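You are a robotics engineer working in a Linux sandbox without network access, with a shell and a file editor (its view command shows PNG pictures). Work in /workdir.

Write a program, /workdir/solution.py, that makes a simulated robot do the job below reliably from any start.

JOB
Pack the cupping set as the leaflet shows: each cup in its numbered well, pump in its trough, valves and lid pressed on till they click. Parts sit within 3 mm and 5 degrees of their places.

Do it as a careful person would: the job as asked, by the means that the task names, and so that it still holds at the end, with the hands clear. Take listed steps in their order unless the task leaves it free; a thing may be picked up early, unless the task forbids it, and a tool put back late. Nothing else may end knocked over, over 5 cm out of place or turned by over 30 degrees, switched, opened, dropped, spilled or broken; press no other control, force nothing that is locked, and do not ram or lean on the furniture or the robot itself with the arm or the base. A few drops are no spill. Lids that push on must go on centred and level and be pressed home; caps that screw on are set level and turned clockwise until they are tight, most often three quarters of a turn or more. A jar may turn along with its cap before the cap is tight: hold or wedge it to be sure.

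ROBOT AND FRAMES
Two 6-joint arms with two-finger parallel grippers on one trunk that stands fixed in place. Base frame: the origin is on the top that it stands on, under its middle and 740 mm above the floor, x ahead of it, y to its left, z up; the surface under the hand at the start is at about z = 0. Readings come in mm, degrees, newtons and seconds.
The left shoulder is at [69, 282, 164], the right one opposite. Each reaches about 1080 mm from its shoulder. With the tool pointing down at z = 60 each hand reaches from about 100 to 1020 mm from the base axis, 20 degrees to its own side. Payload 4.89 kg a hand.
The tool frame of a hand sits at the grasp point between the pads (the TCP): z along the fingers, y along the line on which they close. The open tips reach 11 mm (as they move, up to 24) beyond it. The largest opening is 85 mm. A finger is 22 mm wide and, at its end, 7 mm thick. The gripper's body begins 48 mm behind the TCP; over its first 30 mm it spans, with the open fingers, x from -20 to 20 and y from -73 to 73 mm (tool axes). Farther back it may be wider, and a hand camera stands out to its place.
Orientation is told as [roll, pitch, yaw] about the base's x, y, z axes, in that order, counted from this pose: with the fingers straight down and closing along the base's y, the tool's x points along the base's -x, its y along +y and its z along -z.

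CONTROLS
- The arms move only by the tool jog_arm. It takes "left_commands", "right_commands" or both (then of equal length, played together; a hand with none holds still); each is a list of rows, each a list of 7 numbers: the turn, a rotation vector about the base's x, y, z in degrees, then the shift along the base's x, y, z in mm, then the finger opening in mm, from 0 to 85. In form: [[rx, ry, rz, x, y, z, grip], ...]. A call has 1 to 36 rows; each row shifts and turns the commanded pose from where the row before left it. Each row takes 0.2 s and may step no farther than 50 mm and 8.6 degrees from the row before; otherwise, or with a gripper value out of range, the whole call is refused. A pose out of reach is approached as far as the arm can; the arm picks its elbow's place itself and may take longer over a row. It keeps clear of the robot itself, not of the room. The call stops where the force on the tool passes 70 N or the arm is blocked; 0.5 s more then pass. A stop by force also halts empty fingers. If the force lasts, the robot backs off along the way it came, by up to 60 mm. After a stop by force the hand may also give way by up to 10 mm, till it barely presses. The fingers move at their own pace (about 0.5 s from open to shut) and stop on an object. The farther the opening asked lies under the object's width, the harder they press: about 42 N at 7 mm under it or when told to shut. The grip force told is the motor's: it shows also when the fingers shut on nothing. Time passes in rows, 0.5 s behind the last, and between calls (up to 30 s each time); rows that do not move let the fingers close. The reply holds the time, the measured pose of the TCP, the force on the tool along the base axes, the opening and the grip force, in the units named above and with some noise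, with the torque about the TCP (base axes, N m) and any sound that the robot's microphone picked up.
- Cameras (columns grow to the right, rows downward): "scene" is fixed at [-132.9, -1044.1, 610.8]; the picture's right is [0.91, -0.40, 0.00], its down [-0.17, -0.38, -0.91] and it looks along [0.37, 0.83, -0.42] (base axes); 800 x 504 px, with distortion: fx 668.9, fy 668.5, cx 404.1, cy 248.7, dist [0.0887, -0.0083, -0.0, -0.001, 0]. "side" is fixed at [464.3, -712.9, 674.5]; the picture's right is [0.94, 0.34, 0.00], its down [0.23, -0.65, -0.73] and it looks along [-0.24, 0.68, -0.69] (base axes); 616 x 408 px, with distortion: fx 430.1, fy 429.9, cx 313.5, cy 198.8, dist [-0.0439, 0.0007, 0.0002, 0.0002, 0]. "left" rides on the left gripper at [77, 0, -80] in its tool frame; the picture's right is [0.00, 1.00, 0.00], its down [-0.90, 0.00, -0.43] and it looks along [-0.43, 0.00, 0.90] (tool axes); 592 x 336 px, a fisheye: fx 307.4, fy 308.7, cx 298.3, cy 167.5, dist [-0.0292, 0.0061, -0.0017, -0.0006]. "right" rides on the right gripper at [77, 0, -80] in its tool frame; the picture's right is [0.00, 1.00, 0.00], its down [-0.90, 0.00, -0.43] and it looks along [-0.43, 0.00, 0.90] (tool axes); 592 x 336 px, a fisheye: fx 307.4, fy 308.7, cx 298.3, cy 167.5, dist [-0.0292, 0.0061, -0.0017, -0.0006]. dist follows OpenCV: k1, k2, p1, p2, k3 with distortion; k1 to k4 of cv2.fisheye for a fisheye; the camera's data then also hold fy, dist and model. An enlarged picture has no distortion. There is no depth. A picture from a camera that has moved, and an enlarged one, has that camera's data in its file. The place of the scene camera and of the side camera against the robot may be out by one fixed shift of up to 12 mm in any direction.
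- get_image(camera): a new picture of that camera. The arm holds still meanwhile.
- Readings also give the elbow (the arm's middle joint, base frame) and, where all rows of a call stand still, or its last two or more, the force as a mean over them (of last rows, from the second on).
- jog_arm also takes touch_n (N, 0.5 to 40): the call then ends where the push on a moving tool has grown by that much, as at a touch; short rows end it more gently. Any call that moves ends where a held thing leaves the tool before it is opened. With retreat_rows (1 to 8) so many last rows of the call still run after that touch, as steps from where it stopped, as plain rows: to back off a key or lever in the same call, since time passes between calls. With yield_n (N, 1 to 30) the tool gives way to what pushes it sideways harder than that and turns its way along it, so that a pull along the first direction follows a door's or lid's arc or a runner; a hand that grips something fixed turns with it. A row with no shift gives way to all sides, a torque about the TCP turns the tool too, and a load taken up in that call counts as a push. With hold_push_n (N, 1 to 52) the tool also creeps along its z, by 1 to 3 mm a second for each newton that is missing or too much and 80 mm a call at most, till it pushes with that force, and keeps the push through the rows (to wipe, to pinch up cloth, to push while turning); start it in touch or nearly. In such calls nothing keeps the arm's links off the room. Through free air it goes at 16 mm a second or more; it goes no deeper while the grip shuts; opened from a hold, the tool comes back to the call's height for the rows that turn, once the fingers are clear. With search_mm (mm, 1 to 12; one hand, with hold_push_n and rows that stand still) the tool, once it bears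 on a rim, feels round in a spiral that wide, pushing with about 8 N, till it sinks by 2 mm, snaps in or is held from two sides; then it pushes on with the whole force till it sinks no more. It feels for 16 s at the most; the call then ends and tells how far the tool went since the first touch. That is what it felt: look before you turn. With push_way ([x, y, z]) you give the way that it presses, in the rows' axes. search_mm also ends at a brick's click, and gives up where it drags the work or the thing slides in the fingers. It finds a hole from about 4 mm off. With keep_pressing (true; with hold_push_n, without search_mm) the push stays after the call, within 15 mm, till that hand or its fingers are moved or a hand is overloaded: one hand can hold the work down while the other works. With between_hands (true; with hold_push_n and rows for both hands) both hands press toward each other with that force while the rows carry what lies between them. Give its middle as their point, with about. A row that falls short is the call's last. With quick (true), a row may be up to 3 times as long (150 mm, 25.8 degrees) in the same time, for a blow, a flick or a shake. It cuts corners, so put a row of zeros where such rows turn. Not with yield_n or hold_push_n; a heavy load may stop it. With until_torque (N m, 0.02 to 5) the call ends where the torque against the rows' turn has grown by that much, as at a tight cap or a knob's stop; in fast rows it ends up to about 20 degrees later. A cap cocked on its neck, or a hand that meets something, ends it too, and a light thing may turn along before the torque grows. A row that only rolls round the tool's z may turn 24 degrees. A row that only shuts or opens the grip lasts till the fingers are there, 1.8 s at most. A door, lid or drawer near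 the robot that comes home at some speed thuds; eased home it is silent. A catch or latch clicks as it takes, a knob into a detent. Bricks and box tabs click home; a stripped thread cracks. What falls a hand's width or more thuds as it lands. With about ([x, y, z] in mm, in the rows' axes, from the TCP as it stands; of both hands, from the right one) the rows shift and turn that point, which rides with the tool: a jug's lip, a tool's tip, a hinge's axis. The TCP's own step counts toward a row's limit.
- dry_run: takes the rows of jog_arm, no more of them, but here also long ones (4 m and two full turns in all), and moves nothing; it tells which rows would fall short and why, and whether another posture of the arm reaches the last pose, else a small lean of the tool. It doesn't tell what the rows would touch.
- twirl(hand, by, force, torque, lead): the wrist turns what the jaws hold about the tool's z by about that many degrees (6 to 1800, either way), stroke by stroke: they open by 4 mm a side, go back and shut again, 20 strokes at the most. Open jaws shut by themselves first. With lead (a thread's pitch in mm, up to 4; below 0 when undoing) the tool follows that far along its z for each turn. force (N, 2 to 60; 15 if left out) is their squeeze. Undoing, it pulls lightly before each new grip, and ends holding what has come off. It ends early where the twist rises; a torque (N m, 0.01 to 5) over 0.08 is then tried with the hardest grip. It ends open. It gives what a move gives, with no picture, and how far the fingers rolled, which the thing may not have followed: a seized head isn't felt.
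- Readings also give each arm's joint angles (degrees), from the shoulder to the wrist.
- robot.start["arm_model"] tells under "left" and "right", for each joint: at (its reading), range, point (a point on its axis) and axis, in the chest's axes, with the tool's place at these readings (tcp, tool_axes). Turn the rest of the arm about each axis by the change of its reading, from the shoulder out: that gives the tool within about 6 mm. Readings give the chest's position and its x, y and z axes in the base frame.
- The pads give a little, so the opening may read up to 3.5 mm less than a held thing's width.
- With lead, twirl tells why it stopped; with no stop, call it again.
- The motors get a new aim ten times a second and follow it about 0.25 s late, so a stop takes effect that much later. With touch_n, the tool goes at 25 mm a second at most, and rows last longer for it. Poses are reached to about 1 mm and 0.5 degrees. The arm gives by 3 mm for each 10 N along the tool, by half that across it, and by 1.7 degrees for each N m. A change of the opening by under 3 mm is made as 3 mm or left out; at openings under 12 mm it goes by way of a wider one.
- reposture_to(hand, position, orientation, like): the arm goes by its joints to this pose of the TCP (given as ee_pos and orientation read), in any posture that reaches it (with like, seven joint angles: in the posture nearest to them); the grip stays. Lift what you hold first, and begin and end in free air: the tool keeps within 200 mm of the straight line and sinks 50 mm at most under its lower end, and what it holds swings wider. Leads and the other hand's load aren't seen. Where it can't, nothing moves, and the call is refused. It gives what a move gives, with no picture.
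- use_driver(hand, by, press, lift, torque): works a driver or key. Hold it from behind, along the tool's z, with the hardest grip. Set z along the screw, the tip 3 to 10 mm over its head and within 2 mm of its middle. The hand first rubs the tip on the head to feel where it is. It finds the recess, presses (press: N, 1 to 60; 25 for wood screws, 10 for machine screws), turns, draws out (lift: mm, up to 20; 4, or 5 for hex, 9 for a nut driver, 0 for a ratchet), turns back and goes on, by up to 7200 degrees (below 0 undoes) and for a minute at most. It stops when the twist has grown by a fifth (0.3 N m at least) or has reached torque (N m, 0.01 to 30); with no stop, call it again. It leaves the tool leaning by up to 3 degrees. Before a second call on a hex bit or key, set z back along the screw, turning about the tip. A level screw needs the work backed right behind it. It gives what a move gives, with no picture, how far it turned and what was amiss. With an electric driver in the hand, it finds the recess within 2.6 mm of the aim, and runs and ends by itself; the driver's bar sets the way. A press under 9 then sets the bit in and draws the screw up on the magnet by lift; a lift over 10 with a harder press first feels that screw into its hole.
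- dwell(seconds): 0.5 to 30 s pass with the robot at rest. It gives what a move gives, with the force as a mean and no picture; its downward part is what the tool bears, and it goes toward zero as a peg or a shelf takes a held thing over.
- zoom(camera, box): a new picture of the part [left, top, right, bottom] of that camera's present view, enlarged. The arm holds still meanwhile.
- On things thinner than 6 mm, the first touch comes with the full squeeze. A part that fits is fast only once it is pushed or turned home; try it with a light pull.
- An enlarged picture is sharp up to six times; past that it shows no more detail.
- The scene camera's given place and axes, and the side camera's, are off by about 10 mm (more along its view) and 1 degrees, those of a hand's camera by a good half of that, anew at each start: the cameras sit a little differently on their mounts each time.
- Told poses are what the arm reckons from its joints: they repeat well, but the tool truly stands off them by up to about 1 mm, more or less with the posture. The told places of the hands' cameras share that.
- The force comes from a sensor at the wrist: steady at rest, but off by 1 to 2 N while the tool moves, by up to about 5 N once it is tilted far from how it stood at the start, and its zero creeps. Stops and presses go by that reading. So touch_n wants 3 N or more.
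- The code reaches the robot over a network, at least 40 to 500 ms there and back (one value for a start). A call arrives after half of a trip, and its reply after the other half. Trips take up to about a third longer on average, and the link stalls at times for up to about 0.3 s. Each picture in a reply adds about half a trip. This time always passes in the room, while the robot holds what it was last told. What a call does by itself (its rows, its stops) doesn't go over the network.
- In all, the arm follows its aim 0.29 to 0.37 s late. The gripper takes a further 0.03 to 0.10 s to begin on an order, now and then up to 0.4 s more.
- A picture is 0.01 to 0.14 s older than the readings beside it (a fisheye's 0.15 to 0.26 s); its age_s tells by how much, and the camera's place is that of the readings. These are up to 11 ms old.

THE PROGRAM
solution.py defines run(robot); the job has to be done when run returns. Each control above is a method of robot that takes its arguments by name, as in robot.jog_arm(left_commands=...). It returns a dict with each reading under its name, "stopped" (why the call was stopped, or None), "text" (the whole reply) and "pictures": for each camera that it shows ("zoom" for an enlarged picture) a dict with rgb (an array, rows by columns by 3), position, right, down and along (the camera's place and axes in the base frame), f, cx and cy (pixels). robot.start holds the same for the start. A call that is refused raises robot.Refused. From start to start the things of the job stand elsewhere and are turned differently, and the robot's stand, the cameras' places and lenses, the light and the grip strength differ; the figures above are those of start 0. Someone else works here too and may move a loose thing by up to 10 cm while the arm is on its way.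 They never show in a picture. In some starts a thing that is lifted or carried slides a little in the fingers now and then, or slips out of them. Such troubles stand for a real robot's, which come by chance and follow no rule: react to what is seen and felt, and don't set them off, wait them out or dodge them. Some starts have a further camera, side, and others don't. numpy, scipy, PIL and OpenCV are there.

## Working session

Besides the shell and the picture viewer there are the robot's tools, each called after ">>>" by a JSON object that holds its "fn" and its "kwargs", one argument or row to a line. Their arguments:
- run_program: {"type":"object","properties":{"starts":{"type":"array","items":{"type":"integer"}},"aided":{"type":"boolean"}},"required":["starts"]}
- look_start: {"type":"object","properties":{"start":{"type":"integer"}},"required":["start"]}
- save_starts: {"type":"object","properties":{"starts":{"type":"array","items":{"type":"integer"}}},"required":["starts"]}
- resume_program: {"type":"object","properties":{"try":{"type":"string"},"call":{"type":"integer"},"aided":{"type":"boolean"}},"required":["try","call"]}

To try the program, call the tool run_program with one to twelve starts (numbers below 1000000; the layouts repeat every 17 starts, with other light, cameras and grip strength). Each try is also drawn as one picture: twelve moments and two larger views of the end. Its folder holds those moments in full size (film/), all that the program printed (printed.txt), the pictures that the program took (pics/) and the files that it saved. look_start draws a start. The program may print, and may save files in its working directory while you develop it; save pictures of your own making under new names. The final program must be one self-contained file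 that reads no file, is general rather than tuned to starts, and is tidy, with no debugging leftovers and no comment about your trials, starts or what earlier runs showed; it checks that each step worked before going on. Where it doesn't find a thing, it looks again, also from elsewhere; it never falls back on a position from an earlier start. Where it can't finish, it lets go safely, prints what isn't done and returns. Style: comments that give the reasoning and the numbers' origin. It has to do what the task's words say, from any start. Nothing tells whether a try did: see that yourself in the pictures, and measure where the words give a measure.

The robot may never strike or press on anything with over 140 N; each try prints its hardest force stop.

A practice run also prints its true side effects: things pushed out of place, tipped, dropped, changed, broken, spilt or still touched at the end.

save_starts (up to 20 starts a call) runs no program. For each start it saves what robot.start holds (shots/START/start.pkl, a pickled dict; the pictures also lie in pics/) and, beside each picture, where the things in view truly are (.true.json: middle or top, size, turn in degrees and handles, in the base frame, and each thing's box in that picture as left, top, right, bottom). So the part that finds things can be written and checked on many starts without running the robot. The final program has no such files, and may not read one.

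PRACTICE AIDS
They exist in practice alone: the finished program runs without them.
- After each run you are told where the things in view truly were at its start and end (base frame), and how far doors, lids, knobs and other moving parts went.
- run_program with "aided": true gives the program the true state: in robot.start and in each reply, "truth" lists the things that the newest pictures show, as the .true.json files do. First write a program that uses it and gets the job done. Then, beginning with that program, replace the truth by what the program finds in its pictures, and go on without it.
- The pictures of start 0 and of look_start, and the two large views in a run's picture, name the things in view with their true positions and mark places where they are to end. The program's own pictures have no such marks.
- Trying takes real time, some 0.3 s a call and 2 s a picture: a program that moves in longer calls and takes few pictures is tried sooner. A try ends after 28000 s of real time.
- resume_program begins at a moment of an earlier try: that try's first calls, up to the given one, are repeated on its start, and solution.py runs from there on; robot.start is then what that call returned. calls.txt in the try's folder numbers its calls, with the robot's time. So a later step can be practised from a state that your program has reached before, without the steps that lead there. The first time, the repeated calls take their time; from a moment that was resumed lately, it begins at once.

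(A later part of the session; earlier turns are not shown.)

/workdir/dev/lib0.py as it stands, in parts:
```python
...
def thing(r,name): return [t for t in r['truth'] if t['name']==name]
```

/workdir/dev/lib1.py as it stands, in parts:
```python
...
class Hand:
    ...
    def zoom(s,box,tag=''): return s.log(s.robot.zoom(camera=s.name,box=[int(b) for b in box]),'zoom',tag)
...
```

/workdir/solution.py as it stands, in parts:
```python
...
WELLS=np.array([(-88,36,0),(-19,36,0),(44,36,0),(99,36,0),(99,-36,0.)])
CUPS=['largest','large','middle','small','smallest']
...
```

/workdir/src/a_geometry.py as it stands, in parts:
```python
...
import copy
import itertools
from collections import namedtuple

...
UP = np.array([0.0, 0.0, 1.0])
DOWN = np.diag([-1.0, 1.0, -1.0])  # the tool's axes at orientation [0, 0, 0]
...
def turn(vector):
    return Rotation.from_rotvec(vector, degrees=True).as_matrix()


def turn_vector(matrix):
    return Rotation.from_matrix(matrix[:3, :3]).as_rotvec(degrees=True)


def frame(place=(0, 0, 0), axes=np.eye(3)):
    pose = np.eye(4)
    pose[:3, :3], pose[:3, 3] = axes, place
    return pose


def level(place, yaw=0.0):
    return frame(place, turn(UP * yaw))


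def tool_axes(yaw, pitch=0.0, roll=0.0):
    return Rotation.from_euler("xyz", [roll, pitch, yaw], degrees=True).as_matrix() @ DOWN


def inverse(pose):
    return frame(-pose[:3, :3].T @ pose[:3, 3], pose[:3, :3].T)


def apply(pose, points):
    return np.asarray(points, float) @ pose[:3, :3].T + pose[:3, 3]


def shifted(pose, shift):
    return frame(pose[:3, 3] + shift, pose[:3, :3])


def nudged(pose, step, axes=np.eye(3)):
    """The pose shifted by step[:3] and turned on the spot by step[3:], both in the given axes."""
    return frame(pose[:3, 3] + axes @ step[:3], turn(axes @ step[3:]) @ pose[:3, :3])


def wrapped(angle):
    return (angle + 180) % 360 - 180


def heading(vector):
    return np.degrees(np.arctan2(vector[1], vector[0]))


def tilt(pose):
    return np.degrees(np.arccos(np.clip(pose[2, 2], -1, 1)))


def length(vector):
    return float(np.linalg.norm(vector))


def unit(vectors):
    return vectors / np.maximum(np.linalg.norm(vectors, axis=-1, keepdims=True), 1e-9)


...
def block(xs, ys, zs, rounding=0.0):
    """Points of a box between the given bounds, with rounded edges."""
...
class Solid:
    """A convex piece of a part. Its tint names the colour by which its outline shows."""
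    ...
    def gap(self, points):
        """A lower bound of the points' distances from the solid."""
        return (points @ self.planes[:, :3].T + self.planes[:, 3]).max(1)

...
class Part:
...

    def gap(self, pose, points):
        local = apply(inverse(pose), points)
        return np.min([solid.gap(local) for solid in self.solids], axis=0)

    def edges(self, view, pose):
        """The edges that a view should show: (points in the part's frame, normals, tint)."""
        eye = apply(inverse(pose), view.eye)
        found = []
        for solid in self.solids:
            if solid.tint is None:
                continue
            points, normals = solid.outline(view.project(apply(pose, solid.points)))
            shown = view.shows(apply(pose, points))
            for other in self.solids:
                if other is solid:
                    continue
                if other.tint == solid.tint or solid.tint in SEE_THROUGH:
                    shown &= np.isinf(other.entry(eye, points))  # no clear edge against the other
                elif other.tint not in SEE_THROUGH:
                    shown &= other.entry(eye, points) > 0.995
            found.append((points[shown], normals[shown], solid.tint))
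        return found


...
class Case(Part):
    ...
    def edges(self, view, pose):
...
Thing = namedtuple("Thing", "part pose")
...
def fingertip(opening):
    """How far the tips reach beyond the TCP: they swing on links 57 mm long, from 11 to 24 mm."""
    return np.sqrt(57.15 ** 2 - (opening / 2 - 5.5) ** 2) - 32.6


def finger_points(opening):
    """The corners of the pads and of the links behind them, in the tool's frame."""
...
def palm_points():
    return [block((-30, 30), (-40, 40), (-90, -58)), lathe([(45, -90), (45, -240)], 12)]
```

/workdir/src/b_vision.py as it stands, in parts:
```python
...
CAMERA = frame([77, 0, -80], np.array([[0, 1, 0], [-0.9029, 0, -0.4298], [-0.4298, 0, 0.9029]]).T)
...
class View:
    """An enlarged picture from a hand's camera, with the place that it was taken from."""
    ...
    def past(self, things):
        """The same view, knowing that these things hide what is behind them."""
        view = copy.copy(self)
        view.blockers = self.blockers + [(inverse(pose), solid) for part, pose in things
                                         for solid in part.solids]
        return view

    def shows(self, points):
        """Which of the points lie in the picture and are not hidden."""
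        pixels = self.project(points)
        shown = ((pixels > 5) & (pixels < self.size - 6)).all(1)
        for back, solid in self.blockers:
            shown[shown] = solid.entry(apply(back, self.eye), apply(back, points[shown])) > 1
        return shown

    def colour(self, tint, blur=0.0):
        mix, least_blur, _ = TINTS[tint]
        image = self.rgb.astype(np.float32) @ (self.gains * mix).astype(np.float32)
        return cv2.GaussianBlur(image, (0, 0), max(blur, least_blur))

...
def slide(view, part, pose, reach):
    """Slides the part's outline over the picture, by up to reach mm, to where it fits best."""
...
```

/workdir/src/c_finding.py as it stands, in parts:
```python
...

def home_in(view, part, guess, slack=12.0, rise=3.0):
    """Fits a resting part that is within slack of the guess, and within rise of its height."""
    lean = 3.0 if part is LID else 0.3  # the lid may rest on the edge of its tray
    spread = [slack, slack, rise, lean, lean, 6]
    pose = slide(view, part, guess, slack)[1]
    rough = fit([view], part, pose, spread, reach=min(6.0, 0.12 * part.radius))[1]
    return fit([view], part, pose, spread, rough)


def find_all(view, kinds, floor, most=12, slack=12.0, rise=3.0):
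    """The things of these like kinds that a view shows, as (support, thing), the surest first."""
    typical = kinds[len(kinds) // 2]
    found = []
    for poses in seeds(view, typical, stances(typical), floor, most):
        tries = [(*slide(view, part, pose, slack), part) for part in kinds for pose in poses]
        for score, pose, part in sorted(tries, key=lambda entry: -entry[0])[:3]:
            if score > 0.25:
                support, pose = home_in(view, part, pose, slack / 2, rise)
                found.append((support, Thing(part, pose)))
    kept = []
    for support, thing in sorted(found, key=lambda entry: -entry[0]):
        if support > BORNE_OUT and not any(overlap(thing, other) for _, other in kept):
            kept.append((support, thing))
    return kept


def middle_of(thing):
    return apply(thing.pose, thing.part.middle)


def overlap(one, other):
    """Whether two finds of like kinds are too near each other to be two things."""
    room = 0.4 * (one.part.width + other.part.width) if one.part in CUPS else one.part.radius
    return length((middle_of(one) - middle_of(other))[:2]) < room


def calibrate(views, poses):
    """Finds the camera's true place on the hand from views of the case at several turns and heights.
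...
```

```bash
cd /workdir; python - <<'E'
s=open('src/b_vision.py').read()
s=s.replace('''        """The same view, knowing that these things hide what is behind them."""
        view = copy.copy(self)
        view.blockers = self.blockers + [(inverse(pose), solid) for part, pose in things
                                         for solid in part.solids]''','''        """The same view, knowing that these things hide what is behind them; flat glass does not."""
        view = copy.copy(self)
        view.blockers = self.blockers + [(inverse(pose), solid) for part, pose in things
                                         for solid in part.solids if solid.tint != "glass"]''')
s=s.replace('''    def colour(self''','''    def share_shown(self, thing):
        return np.mean([self.shows(apply(thing.pose, solid.points)).mean() for solid in thing.part.solids])

    def colour(self''')
open('src/b_vision.py','w').write(s)
s=open('src/c_finding.py').read()
s=s.replace("            if score > 0.25:\n","            if score > 0.25 and view.share_shown(Thing(part, pose)) > 0.55:\n")
s=s.replace("rise=3.0","rise=1.5")
open('src/c_finding.py','w').write(s)
s=open('src/a_geometry.py').read()
s+='''

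@functools.cache
def hand_cloud(opening):
    """Points all over the skin of the hand and of its camera, for judging clearances."""
    cloud = []
    for corners in finger_points(opening) + palm_points() + [block((40, 100), (-25, 25), (-110, -68))]:
        pitch = 4 if corners[:, 2].min() > -40 else 9
        ticks = [np.linspace(low, high, int((high - low) / pitch) + 2)
                 for low, high in zip(corners.min(0), corners.max(0))]
        grid = np.array(list(itertools.product(*ticks)))
        depth = -Solid(corners).gap(grid)
        cloud += [corners, grid[(depth > -0.1) & (depth < pitch)]]
    return np.vstack(cloud)


def clearance(tool, opening, things, enough=10.0):
    """The least gap between the hand and the things, as far as it is under enough."""
    cloud, least = apply(tool, hand_cloud(opening)), enough
    for part, pose in things:
        local = apply(inverse(pose), cloud)
        for solid in part.solids:
            near = ((local > solid.points.min(0) - least) & (local < solid.points.max(0) + least)).all(1)
            least = solid.gap(local[near]).min(initial=least)
            if least < 0:
                return least
    return least
'''
s=s.replace("import itertools\n","import functools\nimport itertools\n",1)
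a=s.index('    def gap(self, pose, points):'); b=s.index('    def edges(self, view, pose):')
s=s[:a]+s[b:]
open('src/a_geometry.py','w').write(s)
E
cat > src/d_arm.py <<'E'


# ---------------------------------------------------------------- the arms

class Mishap(Exception):
    """A step went wrong in a way that another try may mend."""


class Arm:
    """One arm. pose is the tool as measured, aim as commanded; load is in the tool's frame."""

    WRIST = 242.0    # from the TCP back to the wrist's centre, by the arm's model
    NEAREST = 250.0  # with the wrist nearer to its own foot than this, the arm meets itself

    def __init__(self, robot, name):
        self.robot, self.name = robot, name
        self.side = 1 if name == "left" else -1
        self.foot = np.array([60.0, 420.0 * self.side])
        self.lens = robot.start["pictures"][name]
        self.mount = np.zeros(6)
        self.load, self.sounds = None, ""
        self.read(robot.start)
        self.aim, self.grip = self.pose, 85.0

    def read(self, reply):
        roll, pitch, yaw = reply[f"{self.name}_orientation"]
        self.pose = frame(reply[f"{self.name}_ee_pos"], tool_axes(yaw, pitch, roll))
        self.opening = reply[f"{self.name}_opening"]
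        self.sounds += str(reply.get("heard", ""))

    def carried(self):
        return [Thing(self.load.part, self.pose @ self.load.pose)] if self.load else []

    def look(self, target=None, size=np.inf):
        """An enlarged picture that reaches size mm around the target, or of all that is ahead."""
        extent = np.array(self.lens["rgb"].shape[1::-1])
        middle, half = extent / 2, extent.min() / 2
        if target is not None:
            ray = apply(inverse(self.pose @ nudged(CAMERA, self.mount)), target)
            angle = np.arctan2(length(ray[:2]), ray[2])  # a fisheye spreads angles evenly
            half = min(half, self.lens["f"] * size / length(ray))
            middle = [self.lens["cx"], self.lens["cy"]] + self.lens["f"] * angle * unit(ray[:2])
            middle = np.clip(middle, half, extent - half)
        box = [int(round(edge)) for edge in (*(middle - half), *(middle + half))]
        reply = self.robot.zoom(camera=self.name, box=box)
        self.read(reply)
        return View(reply["pictures"]["zoom"], self.pose[:3, 3], self.opening, self.mount)

    # ---- paths

    def outward(self, pose):
        """From the arm's foot to its wrist, seen from above."""
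        return apply(pose, [0, 0, -self.WRIST])[:2] - self.foot

    def twist(self, pose):
        """The tool's yaw, counted within the last joint's one turn, and its lean at that yaw."""
        quaternion = Rotation.from_matrix(pose[:3, :3] @ DOWN).as_quat()
        yaw = np.degrees(2 * np.arctan2(quaternion[2], quaternion[3]))
        out = self.outward(pose)  # the wrist stands 133 mm beside the arm's plane
        middle = heading(out) + self.side * np.degrees(np.arcsin(min(1, 133 / length(out))))
        return middle + wrapped(yaw - middle), turn_vector(turn(-UP * yaw) @ pose[:3, :3] @ DOWN)

    def route(self, start, goal, step, swing):
        """Poses along a straight line that bends round the arm's foot, at most step and swing apart."""
        (yaw, lean), (end_yaw, end_lean) = self.twist(start), self.twist(goal)
        ring = min(300, length(self.outward(start)), length(self.outward(goal)))

        def pose_at(t):
            axes = turn(UP * (yaw + t * (end_yaw - yaw))) @ turn(lean + t * (end_lean - lean)) @ DOWN
            pose = frame(start[:3, 3] + t * (goal - start)[:3, 3], axes)
            out = self.outward(pose)
            return shifted(pose, np.r_[unit(out) * max(0, ring - length(out)), 0])

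        shares = np.linspace(0, 1, 31)
        shifts = np.linalg.norm(np.diff([pose_at(t)[:3, 3] for t in shares], axis=0), axis=1)
        turns = (abs(end_yaw - yaw) + length(end_lean - lean)) / len(shifts)
        effort = np.r_[0, np.cumsum(np.maximum(shifts / step, turns / swing) + 1e-9)]
        marks = np.linspace(0, effort[-1], int(effort[-1]) + 2)[1:]
        return [pose_at(t) for t in np.interp(marks, effort, shares)]

    def rows(self, goals, step=45.0, swing=8.0):
        """The rows that lead through the goals. The robot rounds them to a tenth, so this does too."""
        pose, rows = self.aim, []
        for goal in goals:
            for way in self.route(pose, goal, step, swing):
                row = np.round(np.r_[turn_vector(way @ inverse(pose)), (way - pose)[:3, 3]], 1)
                pose = nudged(pose, np.roll(row, 3))
                rows.append([*row.tolist(), self.grip])
        return rows

    def reaches(self, *goals):
        """A move that falls short may stray anywhere, so every long one is asked about first."""
        rows = self.rows(goals, step=120, swing=25)
        try:
            return "every row is in reach" in self.robot.dry_run(**{f"{self.name}_commands": rows})["text"]
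        except self.robot.Refused:
            return False

    # ---- moves

    def still(self, count):
        return [[0.0] * 6 + [self.grip]] * count

    def jog(self, rows, **options):
        """Plays the rows; returns whether a touch ended them. Any other stop is a mishap."""
        for first in range(0, len(rows), 36):
            reply = self.robot.jog_arm(**{f"{self.name}_commands": rows[first:first + 36]}, **options)
            self.read(reply)
            for row in rows[first:first + 36]:
                self.aim = nudged(self.aim, np.roll(row[:6], 3))
            astray = length((self.aim - self.pose)[:3, 3]) > 6 and "hold_push_n" not in options
            if reply["stopped"] or astray:
                self.aim = self.pose
            if self.load and self.opening < self.load.part.width - 4.5:
                name, self.load = self.load.part.name, None
                raise Mishap(f"the {name} left the fingers")
            if reply["stopped"] and "touch_n" in options:
                return True
            if reply["stopped"] or astray:
                raise Mishap(reply["stopped"] or f"the {self.name} arm fell short")
        return False

    def move(self, *goals, step=45.0):
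        """Two still rows let the arm, which lags by a third of a second, arrive before a picture."""
        self.jog(self.rows(goals, step) + self.still(2))

    def travel(self, goal, grip=None):
        """A move through free air, if need be by way of a pose that is well inside the arm's range."""
        roomy = frame((400, 250 * self.side, 300), DOWN)
        for goals in ([goal], [roomy, goal]):
            if self.reaches(*goals):
                self.grip = self.grip if grip is None else float(grip)
                return self.move(*goals)
        raise Mishap(f"the {self.name} arm finds no way")

    def rise_to(self, height):
        if self.aim[2, 3] < height - 1:
            self.move(shifted(self.aim, UP * (height - self.aim[2, 3])), step=30)

    def feel_to(self, goal, step=15.0):
        """Moves slowly; returns whether it met something. 5 N is well over the sensor's 2 N of error."""
        return self.jog(self.rows([goal], step), touch_n=5)

    def set_grip(self, opening):
        self.grip = float(opening)
        self.jog(self.still(4))

    def settle(self, goal, point):
        """Brings a point of the tool's frame over its place at the goal to within 0.3 mm.

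        The joints stick by up to 0.8 mm and 0.5 degrees, so small corrections alone do nothing.
        Each try backs off and comes in the same way, last of all straight down.
        """
        aim = goal
        for _ in range(6):
            above = shifted(aim, UP * 8)
            self.move(nudged(above, np.array([3, -3, 0, 0, 0, 1.5])), above, above, aim, step=6)
            slant = turn_vector(goal @ inverse(self.pose))
            error = apply(goal, point) - apply(self.pose, point)
            if length(error[:2]) < 0.3 and length(slant) < 0.3:
                return
            pivot = frame(point)
            aim = nudged(aim @ pivot, 0.8 * np.r_[error, slant]) @ inverse(pivot)

    def press(self, force):
        """Pushes straight down and lifts off again; the arm gives by 0.37 mm for each newton."""
        self.jog(self.still(8), hold_push_n=force, push_way=[0, 0, -1])

    def lift_off(self, force):
        self.jog([[0, 0, 0, 0, 0, round(0.37 * force + 8, 1), self.grip]] + self.still(2), hold=None)
E
python - <<'E'
s=open('/workdir/src/d_arm.py').read()
a=s.index('    def press(self, force):')
s=s[:a]+'''    def press(self, forces):
        """Pushes straight down, harder each time, until a catch snaps; then lifts off."""
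        for force in forces:
            self.jog(self.still(8), hold_push_n=force, push_way=[0, 0, -1])
            if self.clicked():
                break
        # The arm gives by 0.37 mm for each newton, and its aim has crept that far beyond the tool.
        self.aim = shifted(self.pose, -UP * 0.37 * force)
        self.read(self.robot.jog_arm(**{f"{self.name}_commands": self.rows([shifted(self.pose, UP * 12)], 12)
                                        + self.still(2)}))
        self.aim = self.pose

    def clicked(self):
        return "snap" in self.sounds or "click" in self.sounds
'''
open('/workdir/src/d_arm.py','w').write(s)
E
grep -h -i "heard\|STOPPED\|touch" runs/010_start0/printed.txt | cut -c1-400 | head -12; cat dev/e8.py
```

```text
STOPPED stopped in row 6 (right hand): the force on the tool changed by as much as was asked; the commanded pose now lies on the row's line, as far along as the tool got
touch, valve bottom 61.7 t 239.2 err [0. 0. 0.] p [282.7  92.5  89.2] o [0.0, 0.0, -26.9] f [-0.3  0.2  1.3] tq [-0.02 -0.04  0.  ] open 14.8 36.4 ["stopped in row 6 (right hand): the force on the tool changed by as much as was asked; the commanded pose now lies on the row's line, as far along as the tool got"]
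STOPPED stopped in row 5 (right hand): the force on the tool changed by as much as was asked; the commanded pose now lies on the row's line, as far along as the tool got
knob top 85.1 t 251.7 err [0. 0. 0.] p [281.4  90.8 109.4] o [0.0, 0.0, -26.9] f [-0.3 -0.1  1.2] tq [-0.02 -0.02  0.  ] open 0.0 30.1 ["stopped in row 5 (right hand): the force on the tool changed by as much as was asked; the commanded pose now lies on the row's line, as far along as the tool got"]
push 25, top 83.3 t 256.1 err [0. 0. 0.] p [282.1  91.2 107.6] o [0.2, -0.1, -26.9] f [-3.7 -5.6 24.7] tq [-0.15  0.11  0.01] open 0.0 31.4 ['heard: snap']
{'stopped': None, 'clock': 256.1, 'chest position': [-0.1, 0.1, 163.9], 'chest axes': [[1.0, 0.0, 0.0002], [0.0, 1.0, 0.0001], [-0.0002, -0.0001, 1.0]], 'heard': 'snap', 'pictures': {}}
STOPPED stopped in row 3 (right hand): the force on the tool changed by as much as was asked; the commanded pose now lies on the row's line, as far along as the tool got
touch, valve bottom 70.1 t 279.1 err [0. 0. 0.] p [346.3  60.7  98.6] o [0.1, 20.3, -27.1] f [-0.3 -0.3  0.8] tq [ 0.05 -0.05 -0.05] open 14.8 32.8 ["stopped in row 3 (right hand): the force on the tool changed by as much as was asked; the commanded pose now lies on the row's line, as far along as the tool got"]
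search, bottom 63.7 t 286.2 err [0. 0. 0.] p [345.1  58.8  92.2] o [0.7, 19.8, -26.8] f [-0.5 -0.2  1.6] tq [ 0.03 -0.09 -0.05] open 14.8 32.3 ['the right tool went since the first touch: [-2.1, -2.3, -6.5]', 'stopped in row 8 (right hand): it sank and bears again, or is held from two sides; the commanded pose is now the measured one']
STOPPED stopped in row 5 (right hand): the force on the tool changed by as much as was asked; the commanded pose now lies on the row's line, as far along as the tool got
knob top 84.9 t 296.1 err [0. 0. 0.] p [337.9  62.4 109.2] o [0.1, -0.1, -26.9] f [-0.3  0.1  1.5] tq [ 0.   -0.03 -0.01] open 0.0 31.8 ["stopped in row 5 (right hand): the force on the tool changed by as much as was asked; the commanded pose now lies on the row's line, as far along as the tool got"]
push 25, top 83.3 t 300.6 err [0. 0. 0.] p [338.3  63.1 107.6] o [0.5, -0.1, -26.9] f [-3.2 -1.3 24.6] tq [-0.04  0.   -0.01] open 0.0 31.9 ['heard: snap']
def run(robot):
    L,R=Hand(robot,'left'),Hand(robot,'right')
    C=np.array([282,50,0.]); cy=-27
    V=[(264,-165),(251,-209),(238,-253),(225,-297),(211,-341)]
    for k in range(1,5):
        c=np.array([*V[k],0.]); az=np.degrees(np.arctan2(c[1]+420,c[0]-60)); lean=0 if k<2 else 20
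        O=ori(az,lean); e=O[:,2]*tip(15); h=3 if lean==0 else 5.5
        R.go(R.p*[1,1,0]+UP*150); R.go(c-e+UP*110,O,grip=35); R.zoom([150,60,442,336],'prevalve%d'%k)
        R.go(c-e+UP*(4+h),step=20); R.show('down'); R.squeeze(5); R.show('grip')
        off=R.mp+e-c-UP*(4+h)
        R.go(c-e+UP*110,step=30); R.zoom([220,180,380,336],'heldvalve%d'%k)
        W=C+Rz(cy)@WELLS[k]; O=ori(cy+(90 if k==3 else 0),lean); e=O[:,2]*tip(15)
        R.go(W-e+UP*(68+h+28),O); R.zoom([200,130,400,330],'hovervalve%d'%k)
        d=[0,1.5,2.5,3.5,0][k]*O[:,1]
        R.fine(W-e+UP*(68+h+5)+d)
        R.go(W-e+UP*(55+h)+d,step=3,still=0,touch_n=5); R.show('touch, valve bottom %.1f'%(R.mp[2]+e[2]-h))
        R.jog([[0]*6+[5]]*8,hold_push_n=10,push_way=[0,0,-1]); R.show('push 10, bottom %.1f'%(R.mp[2]+e[2]-h))
        if R.mp[2]+e[2]-h>65:
            R.jog([[0]*6+[5]]*8,hold_push_n=12,push_way=[0,0,-1],search_mm=5); R.show('search, bottom %.1f'%(R.mp[2]+e[2]-h))
        R.jog([[0]*6+[5]]*2); R.show('still')
        R.squeeze(28); R.show('open'); R.jog([[0,0,0,0,0,20,28]]*2+[[0]*6+[28]]*2); R.show('up 40'); R.rebase()
        R.zoom([200,100,400,300],'valve loose%d'%k)
        print([(t['centre'],t['tilt'],t['foot_top_z']) for t in R.truth if 'valve' in t['name']])
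        O=ori(cy+(90 if k==3 else 0)); 
        R.go(W+UP*(85+tip(0)+8),O,grip=0)
        R.go(W+UP*(85+tip(0)-10),step=3,still=0,touch_n=5); R.show('knob top %.1f'%(R.mp[2]-tip(0)))
        for F in (15,25,35,50):
            R.jog([[0]*7]*6,hold_push_n=F,push_way=[0,0,-1]); R.show('push %d, top %.1f'%(F,R.mp[2]-tip(0)))
            if 'snap' in R.r['text']: print({k:v for k,v in R.r.items() if 'left' not in k and 'right' not in k and k not in('text','truth')}); break
        R.jog([[0,0,0,0,0,20,0]]*2+[[0]*7]*2); R.show('up 40'); R.rebase()
        R.zoom([200,100,400,300],'valve on%d'%k)
        print([(t['centre'],t['tilt'],t['foot_top_z']) for t in R.truth if 'valve' in t['name']])
    R.go(R.p*[1,1,0]+UP*200); R.go([380,-350,300],ori(0),85)
    save()
```

```bash
cd /workdir; python - <<'E'
s=open('/workdir/src/d_arm.py').read()
s=s.replace('''        return self.jog(self.rows([goal], step), touch_n=5)
''','''        start, way = self.aim, unit((goal - self.aim)[:3, 3])
        touched = self.jog(self.rows([goal], step), touch_n=5)
        if touched:  # the robot then aims at the point of the line that the tool has come to
            self.aim = frame(start[:3, 3] + way * (way @ (self.pose - start)[:3, 3]), goal[:3, :3])
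        return touched
''')
open('/workdir/src/d_arm.py','w').write(s)
E
cat > src/e_grips.py <<'E'


# ---------------------------------------------------------------- ways of holding

# tips: where the fingertips meet, as a height in the part's frame. wide, shut and free: openings for
# coming down over the part, gripping it and letting it go; 7 mm under the width is the full grip.
# depth: how far it sinks from the rim of its place to its seat. hover: its height over the seat
# for the last look, from which the camera still sees the place under it.
Handling = namedtuple("Handling", "tips wide shut free depth hover")
HANDLING = {VALVE: Handling(3, 31, 5, 27, 8, 26), PUMP: Handling(-3, 40, 18, 36, 9, 26),
            LID: Handling(79, 40, 0, 40, 8, 18),
            **{cup: Handling(31, cup.width + 16, cup.width - 8, cup.width + 6, 20, 34) for cup in CUPS}}


def symmetries(part):
    """The turns about its z that leave a part looking the same."""
    step = 360 if part is PUMP else 180 if part is LID else 15
    return [level((0, 0, 0), yaw) for yaw in range(0, 360, step)]


def grips(part):
    """Tool poses in the part's frame, with a cost for straying from the upright, centred grip.

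    A lean takes the wrist away from the arm's own foot, or the hand away from a neighbour.
    """
    if part is LID:
        styles = [(0, 0, 0, 0)]
    elif part is PUMP:
        styles = itertools.product((0, 180), (0, -12, 12, -25, 25), (0, -5, 5), (0, -15, 15))
    else:
        styles = itertools.product([0], (0, -10, 10, -20, 20, 30), [0], [0])
    for yaw, pitch, roll, along in styles:
        axes = tool_axes(yaw, pitch, roll)
        tips = np.array([along, 0.0, HANDLING[part].tips])
        if part is VALVE:
            tips[2] += 7 * abs(axes[0, 2])  # keeps the pads' lower corners off the tray
        cost = 0.15 * abs(pitch) + 0.5 * abs(roll) + 0.05 * abs(along)
        yield cost, frame(tips - axes[:, 2] * fingertip(part.width), axes)


def awkwardness(arm, tool, opening, obstacles):
    """The cost of a tool pose among obstacles; infinite where the hand or the arm has no room."""
    radial = length(arm.outward(tool))
    gap = clearance(tool, opening, obstacles) if radial > arm.NEAREST else -1
    if gap < 0.5:
        return np.inf
    # The leaflet leans away from x = 490 at the nearest, at 54 degrees; the camera stands out most.
    camera = apply(tool, [100, 0, -70])
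    leaflet = max(0, camera[0] - 470 - camera[2] / np.tan(np.radians(54)))
    swing = abs(arm.twist(tool)[0] - arm.twist(arm.aim)[0])
    return 30 / gap + 0.1 * max(0, 275 - radial) + 0.2 * leaflet + 0.01 * swing
E
cat > src/f_job.py <<'E'


# ---------------------------------------------------------------- the job

class Unfinished(Exception):
    """The job cannot go on."""


# The leaflet's order, with each part's seat in the case's frame.
SEATS = ([Thing(cup, level((x, y, WELL_FLOOR))) for cup, (x, y, _) in zip(CUPS, WELLS)]
         + [Thing(VALVE, level((x, y, WELL_FLOOR + VALVE_SEAT))) for x, y, _ in WELLS]
         + [Thing(PUMP, level(PUMP_SEAT)), Thing(LID, level((0, 0, INSERT_TOP)))])
CLEAR = 104.0  # a carried part's height: over the valves in the case, whose tops are at 84
TRIES = 6


def title(seat):
    if seat.part is VALVE:
        return f"valve {1 + [well[:2] for well in WELLS].index(tuple(seat.pose[:2, 3]))}"
    return seat.part.name


class Packer:
    """The right arm packs the cups and valves, the left one the pump and the lid."""

    def __init__(self, robot):
        self.left, self.right = Arm(robot, "left"), Arm(robot, "right")
        self.arm = None   # the one at work
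        self.case = None  # its pose, as that arm sees it
        self.packed = []  # the seats that are filled
        self.loose = []   # the things seen lying about

    def pack_all(self):
        self.park(self.left)
        for seat in SEATS:
            self.hand_over(self.left if seat.part in (PUMP, LID) else self.right)
            self.persist(self.pack, seat)

    def persist(self, step, *arguments):
        for _ in range(TRIES):
            try:
                return step(*arguments)
            except Mishap as mishap:
                print(f"{mishap}; trying again")
                self.withdraw()
        raise Unfinished("a step failed again and again")

    def withdraw(self):
        """Takes the hand straight up, out from between the things."""
        self.arm.rise_to(220)

    def park(self, arm):
        arm.rise_to(240)
        arm.travel(frame((380, 560 * arm.side, 380), DOWN), grip=85)

    def hand_over(self, arm):
        if arm is not self.arm:
            if self.arm:
                self.park(self.arm)
            self.arm, self.loose = arm, []
            self.persist(self.calibrate_camera)

    # ---- looking

    def contents(self):
        return [Thing(part, self.case @ pose) for part, pose in self.packed]

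    def overlook(self, spot, height, yaw):
        """A picture of a spot on the table from an upright hand, turned as near to yaw as it can."""
        arm = self.arm
        ahead = 0.36 * (height + 80) - 77  # the free part of the picture is centred 20 degrees ahead
        arm.rise_to(160)
        for change in (0, 45, -45, 90, -90, 135, -135, 180):
            pose = level((*spot, height), yaw + change) @ frame((-ahead, 0, 0), DOWN)
            if length(arm.outward(pose)) > arm.NEAREST + 15 and pose[0, 3] < 520 and arm.reaches(pose):
                arm.grip = arm.grip if arm.load else 85.0
                arm.move(pose)
                return arm.look().past(arm.carried())
        raise Mishap("a spot cannot be looked at")

    def find_case(self):
        last = [] if self.case is None else [self.case[:2, 3]]
        spots = last + [(310, 80), (310, -80), (310, 240), (310, -260), (310, 420)]
        for yaw in (-90, 90, 0):
            for spot in spots:
                view = self.overlook(spot, 330, yaw * self.arm.side)
                found = find_all(view, [CASE], 0, most=3, rise=0.5 if self.arm.mount.any() else 10)
                if found:
                    pose = found[0][1].pose
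                    self.case = level((*pose[:2, 3], 0), heading(pose[:2, 0]))
                    return
        raise Unfinished("the case is nowhere to be seen")

    def calibrate_camera(self):
        """The cameras sit up to 10 mm off their told places, and the wells leave only 1 mm of play."""
        arm = self.arm
        if self.case is None:
            self.find_case()
        views, poses = [], []
        first = heading(self.case[:2, 0]) + 90 * round((arm.twist(arm.aim)[0] - heading(self.case[:2, 0])) / 90)
        for quarter, height in ((0, 270), (0, 170), (1, 170), (2, 270), (2, 170), (3, 200)):
            view = self.overlook(self.case[:2, 3], height, first + 90 * quarter).past(self.contents())
            support, pose = home_in(view, CASE, self.case, slack=25, rise=10)
            if support < 0.6:
                self.find_case()
                raise Mishap("the case is not where it was")
            views.append(view)
            poses.append(pose)
        mount, case, support = calibrate(views, poses)
        if support < 0.6:
            self.find_case()
            raise Mishap("the views of the case do not agree")
        arm.mount, self.case = mount, case

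    def see_case(self, view):
        """Brings the case's pose up to date; if it has been moved, finds it anew."""
        view = view.past(self.contents() + self.arm.carried())
        spread = [3, 3, 0.2, 0.03, 0.03, 1.5]
        support, pose = fit([view], CASE, self.case, spread)
        if support < 0.75:
            guess = slide(view, CASE, self.case, 15)[1]
            rough = fit([view], CASE, guess, spread, reach=6)[1]
            support, pose = max((support, pose), fit([view], CASE, guess, spread, rough), key=lambda r: r[0])
        if support < 0.55:
            self.withdraw()
            self.find_case()
            raise Mishap("the case is not where it was")
        self.case = level((*pose[:2, 3], 0), heading(pose[:2, 0]))

    def see_loose(self, view):
        """Notes the loose things in a view, and forgets those that it should show and does not."""
        view = view.past([Thing(CASE, self.case)] + self.contents())
        for kinds in (CUPS, [VALVE]) if self.arm is self.right else ([PUMP], [LID]):
            floor, rise = (10, 6) if LID in kinds else (TRAY_FLOOR - 1, 1.5)
            seen = [thing for _, thing in find_all(view, kinds, floor, rise=rise) if not self.in_case(thing)]
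            self.loose = seen + [old for old in self.loose if old.part not in kinds or not (
                view.share_shown(old) > 0.9 or any(overlap(old, new) for new in seen))]

    def in_case(self, thing):
        return (np.abs(apply(inverse(self.case), middle_of(thing))[:2]) < LIP_INSIDE).all()

    def see_load(self, view):
        """Measures how the part sits in the fingers: it may slide and turn along the pads."""
        part, held = self.arm.load
        expected, axes = view.tool @ held, view.tool[:3, :3]
        spread = [3, 0.2, 3, 0.2, 3, 0.2]
        support, pose = fit([view], part, expected, spread, axes=axes)
        if support < 0.6:
            guesses = [view.tool @ nudged(frame(), np.array([x, 0, z, 0, pitch, 0])) @ held
                       for x in (-4, 0, 4) for z in (-4, 0, 4, 8, 12) for pitch in (0, -8, 8, -16, 16)]
            for guess in sorted(guesses, key=lambda guess: -slide(view, part, guess, 0)[0])[:4]:
                support, pose = max((support, pose), fit([view], part, guess, spread, axes=axes),
                                    key=lambda result: result[0])
        if support < 0.35:
            raise Mishap(f"the {part.name} cannot be made out in the fingers")
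        self.arm.load = Thing(part, inverse(view.tool) @ pose)

    # ---- picking

    def search(self, part):
        """Looks over the trays, and then around them and from other sides, until the part is seen."""
        side = self.arm.side
        spots = [(320, 300 * side), (320, 110 * side), (320, 500 * side)]
        for yaw in (-90 * side, 90 * side, 180, 0):
            for spot in spots:
                self.see_loose(self.overlook(spot, 330, yaw))
                if any(thing.part is part for thing in self.loose):
                    return
        raise Unfinished(f"no {part.name} is to be seen")

    def choose_grip(self, thing, seat):
        """The grip, in the thing's frame, with the most room both where it lies and at its seat."""
        arm, (part, pose) = self.arm, thing
        handling, packed = HANDLING[part], [Thing(CASE, self.case)] + self.contents()
        around = packed + [other for other in self.loose if other is not thing]
        options = []
        for cost, grip in grips(part):
            turned = [spin @ grip for spin in symmetries(part)]
            cost += min(awkwardness(arm, self.case @ seat.pose @ g, handling.free, packed) for g in turned)
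            if cost < np.inf:
                options += [(cost + awkwardness(arm, pose @ g, handling.wide, around), g) for g in turned]
        for cost, grip in sorted(options, key=lambda option: option[0])[:25]:
            if cost < np.inf and arm.reaches(self.above(pose @ grip), pose @ grip):
                return grip
        raise Mishap(f"there is no room to grip the {part.name}")

    @staticmethod
    def above(tool):
        return shifted(tool, UP * 110)

    def pick(self, seat):
        arm, part = self.arm, seat.part
        handling = HANDLING[part]
        for _ in range(TRIES):
            if not any(thing.part is part for thing in self.loose):
                self.search(part)
            thing = min((thing for thing in self.loose if thing.part is part),
                        key=lambda thing: length(middle_of(thing) - self.case[:3, 3]))
            grip = self.choose_grip(thing, seat)
            arm.rise_to(140)
            arm.travel(self.above(thing.pose @ grip), handling.wide)
            # It, or a neighbour, may have been moved while the hand was on its way.
            self.see_loose(arm.look(middle_of(thing)))
            near = [new for new in self.loose if new is not thing and new.part is part
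                    and length(middle_of(new) - middle_of(thing)) < 8]
            if near:
                turns = [near[0].pose @ spin @ grip for spin in symmetries(part)]
                tool = min(turns, key=lambda tool: length(turn_vector(tool @ inverse(arm.aim))))
                others = [Thing(CASE, self.case)] + [other for other in self.loose if other is not near[0]]
                if length(turn_vector(tool @ inverse(arm.aim))) < 10 and clearance(tool, handling.wide, others) > 0:
                    return self.grasp(near[0], tool)
            self.loose = [other for other in self.loose if other is not thing]
        raise Mishap(f"the {part.name} is never where it was last seen")

    def grasp(self, thing, tool):
        arm, (part, pose) = self.arm, thing
        self.loose = [other for other in self.loose if other is not thing]
        arm.move(shifted(tool, UP * 95))
        if arm.feel_to(tool) and arm.pose[2, 3] > tool[2, 3] + 3:
            raise Mishap(f"the fingers met something on their way down to the {part.name}")
        arm.jog(arm.still(1))
        slant = turn_vector(inverse(arm.pose) @ tool)
        shift = (inverse(arm.pose) @ tool)[:3, 3]
        arm.set_grip(HANDLING[part].shut)
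        if abs(arm.opening - part.width) > 3.5:
            arm.set_grip(HANDLING[part].wide)
            raise Mishap(f"the fingers did not close on the {part.name}")
        # The pads centre and square the part; along them it stays as it stood.
        arm.load = Thing(part, frame(shift * [1, 0, 1], turn(slant * [0, 1, 0])) @ inverse(tool) @ pose)
        self.picked_from = pose
        arm.rise_to(arm.aim[2, 3] + CLEAR + 15 - pose[2, 3])
        if part is LID and arm.aim[0, 3] > 380:  # it needs 153 mm to turn, which the leaflet does not leave
            arm.travel(shifted(arm.aim, [380 - arm.aim[0, 3], 0, 0]))

    # ---- placing

    def holding(self, pose, height=0.0):
        """The tool pose that puts the load at a pose, or that high above it."""
        return shifted(pose, UP * height) @ inverse(self.arm.load.pose)

    def choose_turn(self, seat):
        """The seat's pose, turned about its z to where the hand has the most room."""
        arm, packed = self.arm, [Thing(CASE, self.case)] + self.contents()
        options = []
        for spin in symmetries(seat.part):
            tool = self.holding(self.case @ seat.pose @ spin, 2)
            options.append((awkwardness(arm, tool, HANDLING[seat.part].free, packed), seat.pose @ spin))
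        for cost, pose in sorted(options, key=lambda option: option[0]):
            tool = self.holding(self.case @ pose)
            if cost < np.inf and arm.reaches(shifted(tool, UP * (CLEAR + 15 - pose[2, 3])), tool):
                return pose
        raise Mishap(f"there is no room to set the {seat.part.name} down")

    def see_nipple(self, view, seat):
        """A cup has play in its well, so a valve is aimed at the cup itself. Returns its offset."""
        cup, pose = next(thing for thing in self.packed if (thing.pose[:2, 3] == seat.pose[:2, 3]).all())
        view = view.past([Thing(CASE, self.case)] + self.arm.carried())
        support, seen = fit([view], cup, self.case @ pose, [1.5, 1.5, 0.1, 0.05, 0.05, 1])
        if support < 0.35:
            raise Mishap(f"{cup.name} cannot be made out in its well")
        return (seen - self.case @ pose)[:3, 3] * [1, 1, 0]

    def insert(self, seat):
        """Lowers the load into its place. Returns the pose at which it went in."""
        arm, part = self.arm, seat.part
        handling, place = HANDLING[part], self.choose_turn(seat)
        arm.travel(self.holding(self.case @ place, CLEAR + 15 - place[2, 3]))
        view = arm.look()
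        self.see_load(view)
        self.see_case(view)
        arm.move(self.holding(self.case @ place, CLEAR - place[2, 3]))
        # After a miss it is measured again; if it misses once more, the places around are tried.
        for x, y in ((0, 0), (0, 0), (1.5, 0), (-1.5, 0), (0, 1.5), (0, -1.5), (3, 0), (-3, 0)):
            if arm.feel_to(self.holding(self.case @ place, handling.hover)):
                raise Mishap(f"the {part.name} met something on its way down")
            arm.jog(arm.still(1))
            if part is VALVE:
                view = arm.look(apply(self.case @ place, UP * 15), 45)
                self.see_load(view)
                target = shifted(self.case @ place, self.see_nipple(view, seat))
            else:
                view = arm.look()
                self.see_load(view)
                self.see_case(view)
                target = self.case @ place
            ahead = unit(arm.aim[:3, 0] * [1, 1, 0])
            aimed = shifted(target, x * ahead + y * np.cross(UP, ahead))
            arm.settle(self.holding(aimed, handling.depth + 6), arm.load.pose[:3, 3])
            arm.sounds = ""
            arm.feel_to(shifted(arm.aim, -UP * (handling.depth + 12)), step=3)
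            if (arm.pose @ arm.load.pose - target)[2, 3] < 0.55 * handling.depth:
                return target
            arm.rise_to(arm.aim[2, 3] + 8)
        raise Mishap(f"the {part.name} does not go in")

    def let_go(self):
        arm = self.arm
        opening, arm.load = HANDLING[arm.load.part].free, None
        arm.set_grip(opening)

    def press_home(self, part, pose):
        """Presses on the middle of the top with shut fingertips. Catches take up to 45 N."""
        arm = self.arm
        top = apply(pose, UP * part.points[:, 2].max()) + UP * fingertip(0)
        yaw = arm.twist(arm.aim)[0] if part is VALVE else arm.twist(arm.aim)[0]
        tool = frame(top, tool_axes(yaw))
        arm.rise_to(top[2] + 18)
        arm.travel(shifted(tool, UP * 18), grip=0)
        arm.jog(arm.still(2))
        if not arm.feel_to(shifted(tool, -UP * 6), step=3):
            raise Mishap(f"the {part.name} is not under the fingers")
        arm.press((22, 32, 42, 51))
        if not arm.clicked():
            raise Mishap(f"the {part.name} does not click")

    def sits(self, seat, view):
        """Whether the view shows the part within 3 mm and 5 degrees of its seat."""
        others = [thing for thing, packed in zip(self.contents(), self.packed) if packed is not seat]
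        view = view.past([Thing(CASE, self.case)] + others if seat.part in CUPS else [])
        expected = self.case @ seat.pose
        support, pose = fit([view], seat.part, expected, [2, 2, 0.7, 1, 1, 2])
        slant = tilt(pose) if seat.part in CUPS + [VALVE] else length(turn_vector(pose @ inverse(expected)))
        return support > 0.35 and length((pose - expected)[:3, 3]) < 3 and slant < 5

    def pack(self, seat):
        arm, part = self.arm, seat.part
        if not arm.load:
            self.pick(seat)
        pose = self.insert(seat)
        self.let_go()
        if part in (VALVE, LID) and not arm.clicked():
            self.press_home(part, pose)
        arm.rise_to(arm.aim[2, 3] + 30)
        arm.move(frame(arm.aim[:3, 3] * [1, 1, 0] + UP * (260 if part is LID else 165), arm.aim[:3, :3]))
        view = arm.look()
        self.packed.append(seat)
        try:
            self.see_case(view)
            if not self.sits(seat, view):
                raise Mishap(f"the {title(seat)} does not sit in its place")
        except Mishap:
            self.packed.pop()
            raise


def run(robot):
    packer = Packer(robot)
    try:
        packer.pack_all()
    except (Unfinished, Mishap, robot.Refused) as reason:
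        missing = [title(seat) for seat in SEATS[len(packer.packed):]]
        print(f"Not finished ({reason}). Still to pack: {', '.join(missing)}.")
    else:
        packer.park(packer.arm)
        print("The cupping set is packed.")
E
cat > dev/tail.py <<'E'


# ======== development logging (not part of the final program)
import pickle, traceback, time as _time
np.set_printoptions(suppress=True, precision=1, linewidth=200)
LOG, NOW, EVENTS = [], {}, []
def note(*a):
    EVENTS.append('%6.1f ' % NOW.get('clock', 0) + ' '.join(str(x) for x in a))
_print = print
def print(*a):
    note('>>>', *a); _print('%.0f' % NOW.get('clock', 0), *a)
def sh(p): return np.r_[p[:3, 3], heading(p[:3, 0]), tilt(p)]
class Spy:
    def __init__(s, robot): s.r = robot; s.start = robot.start; s.Refused = robot.Refused; s.n = 0
    def __getattr__(s, name):
        def call(**k):
            reply = getattr(s.r, name)(**k); s.n += 1
            NOW['clock'] = reply.get('clock', NOW.get('clock', 0)); NOW['reply'] = reply
            if name == 'dry_run':
                if 'every row' not in reply['text']: note('dry', reply['text'][:200].replace('\n', ' '))
            elif reply.get('heard') or (reply['stopped'] and 'as was asked' not in reply['stopped']): note('#%d' % s.n, name, reply['stopped'], reply.get('heard'))
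            NOW['call'] = s.n
            return reply
        return call
def truth_of(part, near):
    key = {'cup 1': 'largest suction cup', 'cup 2': 'large suction cup', 'cup 3': 'middle suction cup', 'cup 4': 'small suction cup', 'cup 5': 'smallest suction cup',
           'valve': 'yellow valve', 'pump': 'hand suction pump', 'lid': 'cupping case lid', 'case': 'cupping case'}[part.name]
    T = [t for t in NOW.get('truth') or [] if t['name'] == key]
    return min(T, key=lambda t: length(np.array(t['centre']) - near)) if T else None
def vs(part, pose):
    m = apply(pose, part.middle); t = truth_of(part, m)
    return '' if t is None else 'err %s yaw %.1f/%.0f tilt %.1f/%.0f' % (m - t['centre'], heading(pose[:2, 0]), t['yaw'], tilt(pose), t['tilt'])
_look = Arm.look
def look(self, *a, **k):
    v = _look(self, *a, **k); r = NOW['reply']; NOW['truth'] = r.get('truth')
    pic = dict(r['pictures']['zoom']); pic['rgb'] = None
    tag = [f.name for f in traceback.extract_stack()[:-1] if not f.name.startswith(('w_', 'call'))][-2:]
    P = NOW['packer']; 
    LOG.append(dict(tag='/'.join(tag), hand=self.name, mp=self.pose[:3, 3], open=self.opening, pic=pic, truth=r.get('truth'), mount=self.mount, call=NOW['call'], clock=NOW['clock'],
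                    load=self.load and (self.load.part.name, self.load.pose), case=P.case, packed=len(P.packed), loose=[(t.part.name, t.pose) for t in P.loose]))
    note('pic', len(LOG) - 1, '#%d' % NOW['call'], LOG[-1]['tag'], sh(self.pose @ frame(axes=DOWN)))
    return v
Arm.look = look
_fit = fit
def fit(*a, **k):
    r = _fit(*a, **k); NOW['support'] = max(r[0], NOW.get('support', 0)); return r
def spy(cls, name, after):
    f = getattr(cls, name)
    def w_(self, *a, **k):
        NOW['support'] = 0; r = f(self, *a, **k); t = after(self, r, *a)
        if t is not None: note('  ', name, t)
        return r
    setattr(cls, name, w_)
S = lambda: 's%.2f' % NOW['support']
spy(Packer, 'see_case', lambda s, r, *a: f'{S()} {sh(s.case)} {vs(CASE, s.case)}')
spy(Packer, 'see_load', lambda s, r, v: f'{S()} {s.arm.load.pose[:3, 3]} pitch {np.degrees(np.arctan2(s.arm.load.pose[0, 2], -s.arm.load.pose[2, 2])):.1f} {vs(s.arm.load.part, v.tool @ s.arm.load.pose)}')
spy(Packer, 'see_nipple', lambda s, r, *a: f'{S()} {r}')
spy(Packer, 'sits', lambda s, r, *a: f'{S()} {r}')
spy(Packer, 'see_loose', lambda s, r, *a: [(t.part.name, *np.round(middle_of(t)).astype(int).tolist()) for t in s.loose])
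spy(Packer, 'calibrate_camera', lambda s, r: f'{s.arm.mount.round(2).tolist()} {sh(s.case)} {vs(CASE, s.case)}')
spy(Packer, 'grasp', lambda s, r, t, tool: f'{t.part.name} open {s.arm.opening} {vs(*t)}')
spy(Arm, 'settle', lambda s, r, g, p: f'{apply(s.pose, p) - apply(g, p)} {turn_vector(s.pose @ inverse(g))}')
spy(Arm, 'feel_to', lambda s, r, *a: r and f'touch z {(s.pose @ s.load.pose)[2, 3] if s.load else s.pose[2, 3] - fingertip(s.opening):.1f}' or None)
_init = Packer.__init__
def init(self, robot): _init(self, robot); NOW['packer'] = self
Packer.__init__ = init
_run = run
def run(robot):
    try: _run(Spy(robot))
    except Exception: print(traceback.format_exc())
    finally:
        pickle.dump(LOG, open('log.pkl', 'wb')); open('events.txt', 'w').write('\n'.join(EVENTS) + '\n')
E
cat > build.sh <<'E'
#!/bin/sh
# build.sh [dev]
cd /workdir; cat src/[a-z]_*.py > solution.py; [ "$1" = dev ] && cat dev/tail.py >> solution.py; python -c "import solution" && wc -l solution.py
E
chmod +x build.sh; ./build.sh dev; ls runs/013_start0 runs/013_start0/pics | head -30
```

```text
1275 solution.py
runs/013_start0:
calls.txt
film
film.png
log.pkl
pics
printed.txt
solution.py

runs/013_start0/pics:
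000_left.json
000_left.png
000_right.json
000_right.png
000_scene.json
000_scene.png
000_side.json
000_side.png
058_zoom.json
058_zoom.png
063_left.json
063_left.png
064_zoom.json
064_zoom.png
067_zoom.json
067_zoom.png
070_zoom.json
070_zoom.png
072_left.json
072_left.png
```

>>> {"fn": "run_program", "kwargs": {
  "starts": [0],
  "aided": true
}}

```text
start 0: the program ran to its end; ended at 9 s after 5 calls; force stops 0; side effects: none; picture: runs/015_start0/film.png
truly, at the start (base frame, mm): cupping case middle [282.0, 50.0, 17.0], turned -27.0 degrees; largest suction cup middle [387.0, -381.0, 36.0], turned -107.0 degrees; large suction cup middle [433.0, -228.0, 36.0], turned -107.0 degrees; middle suction cup middle [316.0, -323.0, 36.0], turned -107.0 degrees; small suction cup middle [415.0, -306.0, 36.0], turned -107.0 degrees; smallest suction cup middle [349.0, -229.0, 36.0], turned -107.0 degrees; hand suction pump middle [273.0, 325.0, 18.0], turned 73.0 degrees; yellow valve middle [264.0, -165.0, 15.0], turned 73.0 degrees; yellow valve middle [251.0, -209.0, 15.0], turned 73.0 degrees; yellow valve middle [238.0, -253.0, 15.0], turned 73.0 degrees; yellow valve middle [225.0, -297.0, 15.0], turned 73.0 degrees; yellow valve middle [211.0, -341.0, 15.0], turned 73.0 degrees; cupping case lid middle [421.0, 365.0, 62.0], turned -92.0 degrees; cupping set leaflet middle [635.0, 40.0, 133.0], turned -90.0 degrees; black cupping tray middle [319.0, -277.0, 6.0], turned -107.0 degrees; black pump tray middle [367.0, 366.0, 7.0], turned -92.0 degrees
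truly, at the end (base frame, mm): cupping case middle [282.0, 50.0, 17.0], turned -27.0 degrees; largest suction cup middle [387.0, -381.0, 36.0], turned -107.0 degrees; large suction cup middle [433.0, -228.0, 36.0], turned -107.0 degrees; middle suction cup middle [316.0, -323.0, 36.0], turned -107.0 degrees; small suction cup middle [415.0, -306.0, 36.0], turned -107.0 degrees; smallest suction cup middle [349.0, -229.0, 36.0], turned -107.0 degrees; hand suction pump middle [273.0, 325.0, 18.0], turned 73.0 degrees; yellow valve middle [264.0, -165.0, 15.0], turned 73.0 degrees; yellow valve middle [251.0, -209.0, 15.0], turned 73.0 degrees; yellow valve middle [238.0, -253.0, 15.0], turned 73.0 degrees; yellow valve middle [225.0, -297.0, 15.0], turned 73.0 degrees; yellow valve middle [211.0, -341.0, 15.0], turned 73.0 degrees; cupping case lid middle [421.0, 365.0, 62.0], turned -92.0 degrees; pink towel middle [310.0, 681.0, 17.0], its own corners [[334.0, 695.0, 3.0], [239.0, 767.0, 4.0], [253.0, 540.0, 3.0], [443.0, 613.0, 5.0]], 43% lying open; cupping set leaflet middle [635.0, 40.0, 133.0], turned -90.0 degrees; black pump tray middle [367.0, 366.0, 7.0], turned -92.0 degrees
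8 Traceback (most recent call last):
  File "solution.py", line 1272, in run
    try: _run(Spy(robot))
         ~~~~^^^^^^^^^^^^
  File "solution.py", line 1197, in run
    packer.pack_all()
    ~~~~~~~~~~~~~~~^^
  File "solution.py", line 884, in pack_all
    self.hand_over(self.left if seat.part in (PUMP, LID) else self.right)
    ~~~~~~~~~~~~~~^^^^^^^^^^^^^^^^^^^^^^^^^^^^^^^^^^^^^^^^^^^^^^^^^^^^^^^
  File "solution.py", line 909, in hand_over
    self.persist(self.calibrate_camera)
    ~~~~~~~~~~~~^^^^^^^^^^^^^^^^^^^^^^^
  File "solution.py", line 890, in persist
    return step(*arguments)
  File "solution.py", line 1253, in w_
    NOW['support'] = 0; r = f(self, *a, **k); t = after(self, r, *a)
                            ~^^^^^^^^^^^^^^^
  File "solution.py", line 946, in calibrate_camera
    self.find_case()
    ~~~~~~~~~~~~~~^^
  File "solution.py", line 934, in find_case
    view = self.overlook(spot, 330, yaw * self.arm.side)
  File "solution.py", line 926, in overlook
    return arm.look().past(arm.carried())
           ~~~~~~~~^^
  File "solution.py", line 1238, in look
    v = _look(self, *a, **k); r = NOW['reply']; NOW['truth'] = r.get('truth')
  File "solution.py", line 661, in look
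    self.read(reply)
    ~~~~~~~~~^^^^^^^
  File "solution.py", line 641, in read
    roll, pitch, yaw = reply[f"{self.name}_orientation"]
                       ~~~~~^^^^^^^^^^^^^^^^^^^^^^^^^^^^
KeyError: 'right_orientation'
```

```bash
cd /workdir; cat runs/014*/events.txt | cut -c1-220 | head -150
```

```text
cat: 'runs/014*/events.txt': No such file or directory
```

```bash
cd /workdir; python - <<'E'
s=open('/workdir/src/d_arm.py').read()
s=s.replace('''        reply = self.robot.zoom(camera=self.name, box=box)
        self.read(reply)
        return View(reply["pictures"]["zoom"], self.pose[:3, 3], self.opening, self.mount)''','''        picture = self.robot.zoom(camera=self.name, box=box)["pictures"]["zoom"]
        return View(picture, self.pose[:3, 3], self.opening, self.mount)''')
open('/workdir/src/d_arm.py','w').write(s)
E
./build.sh dev
```

```text
1274 solution.py
```

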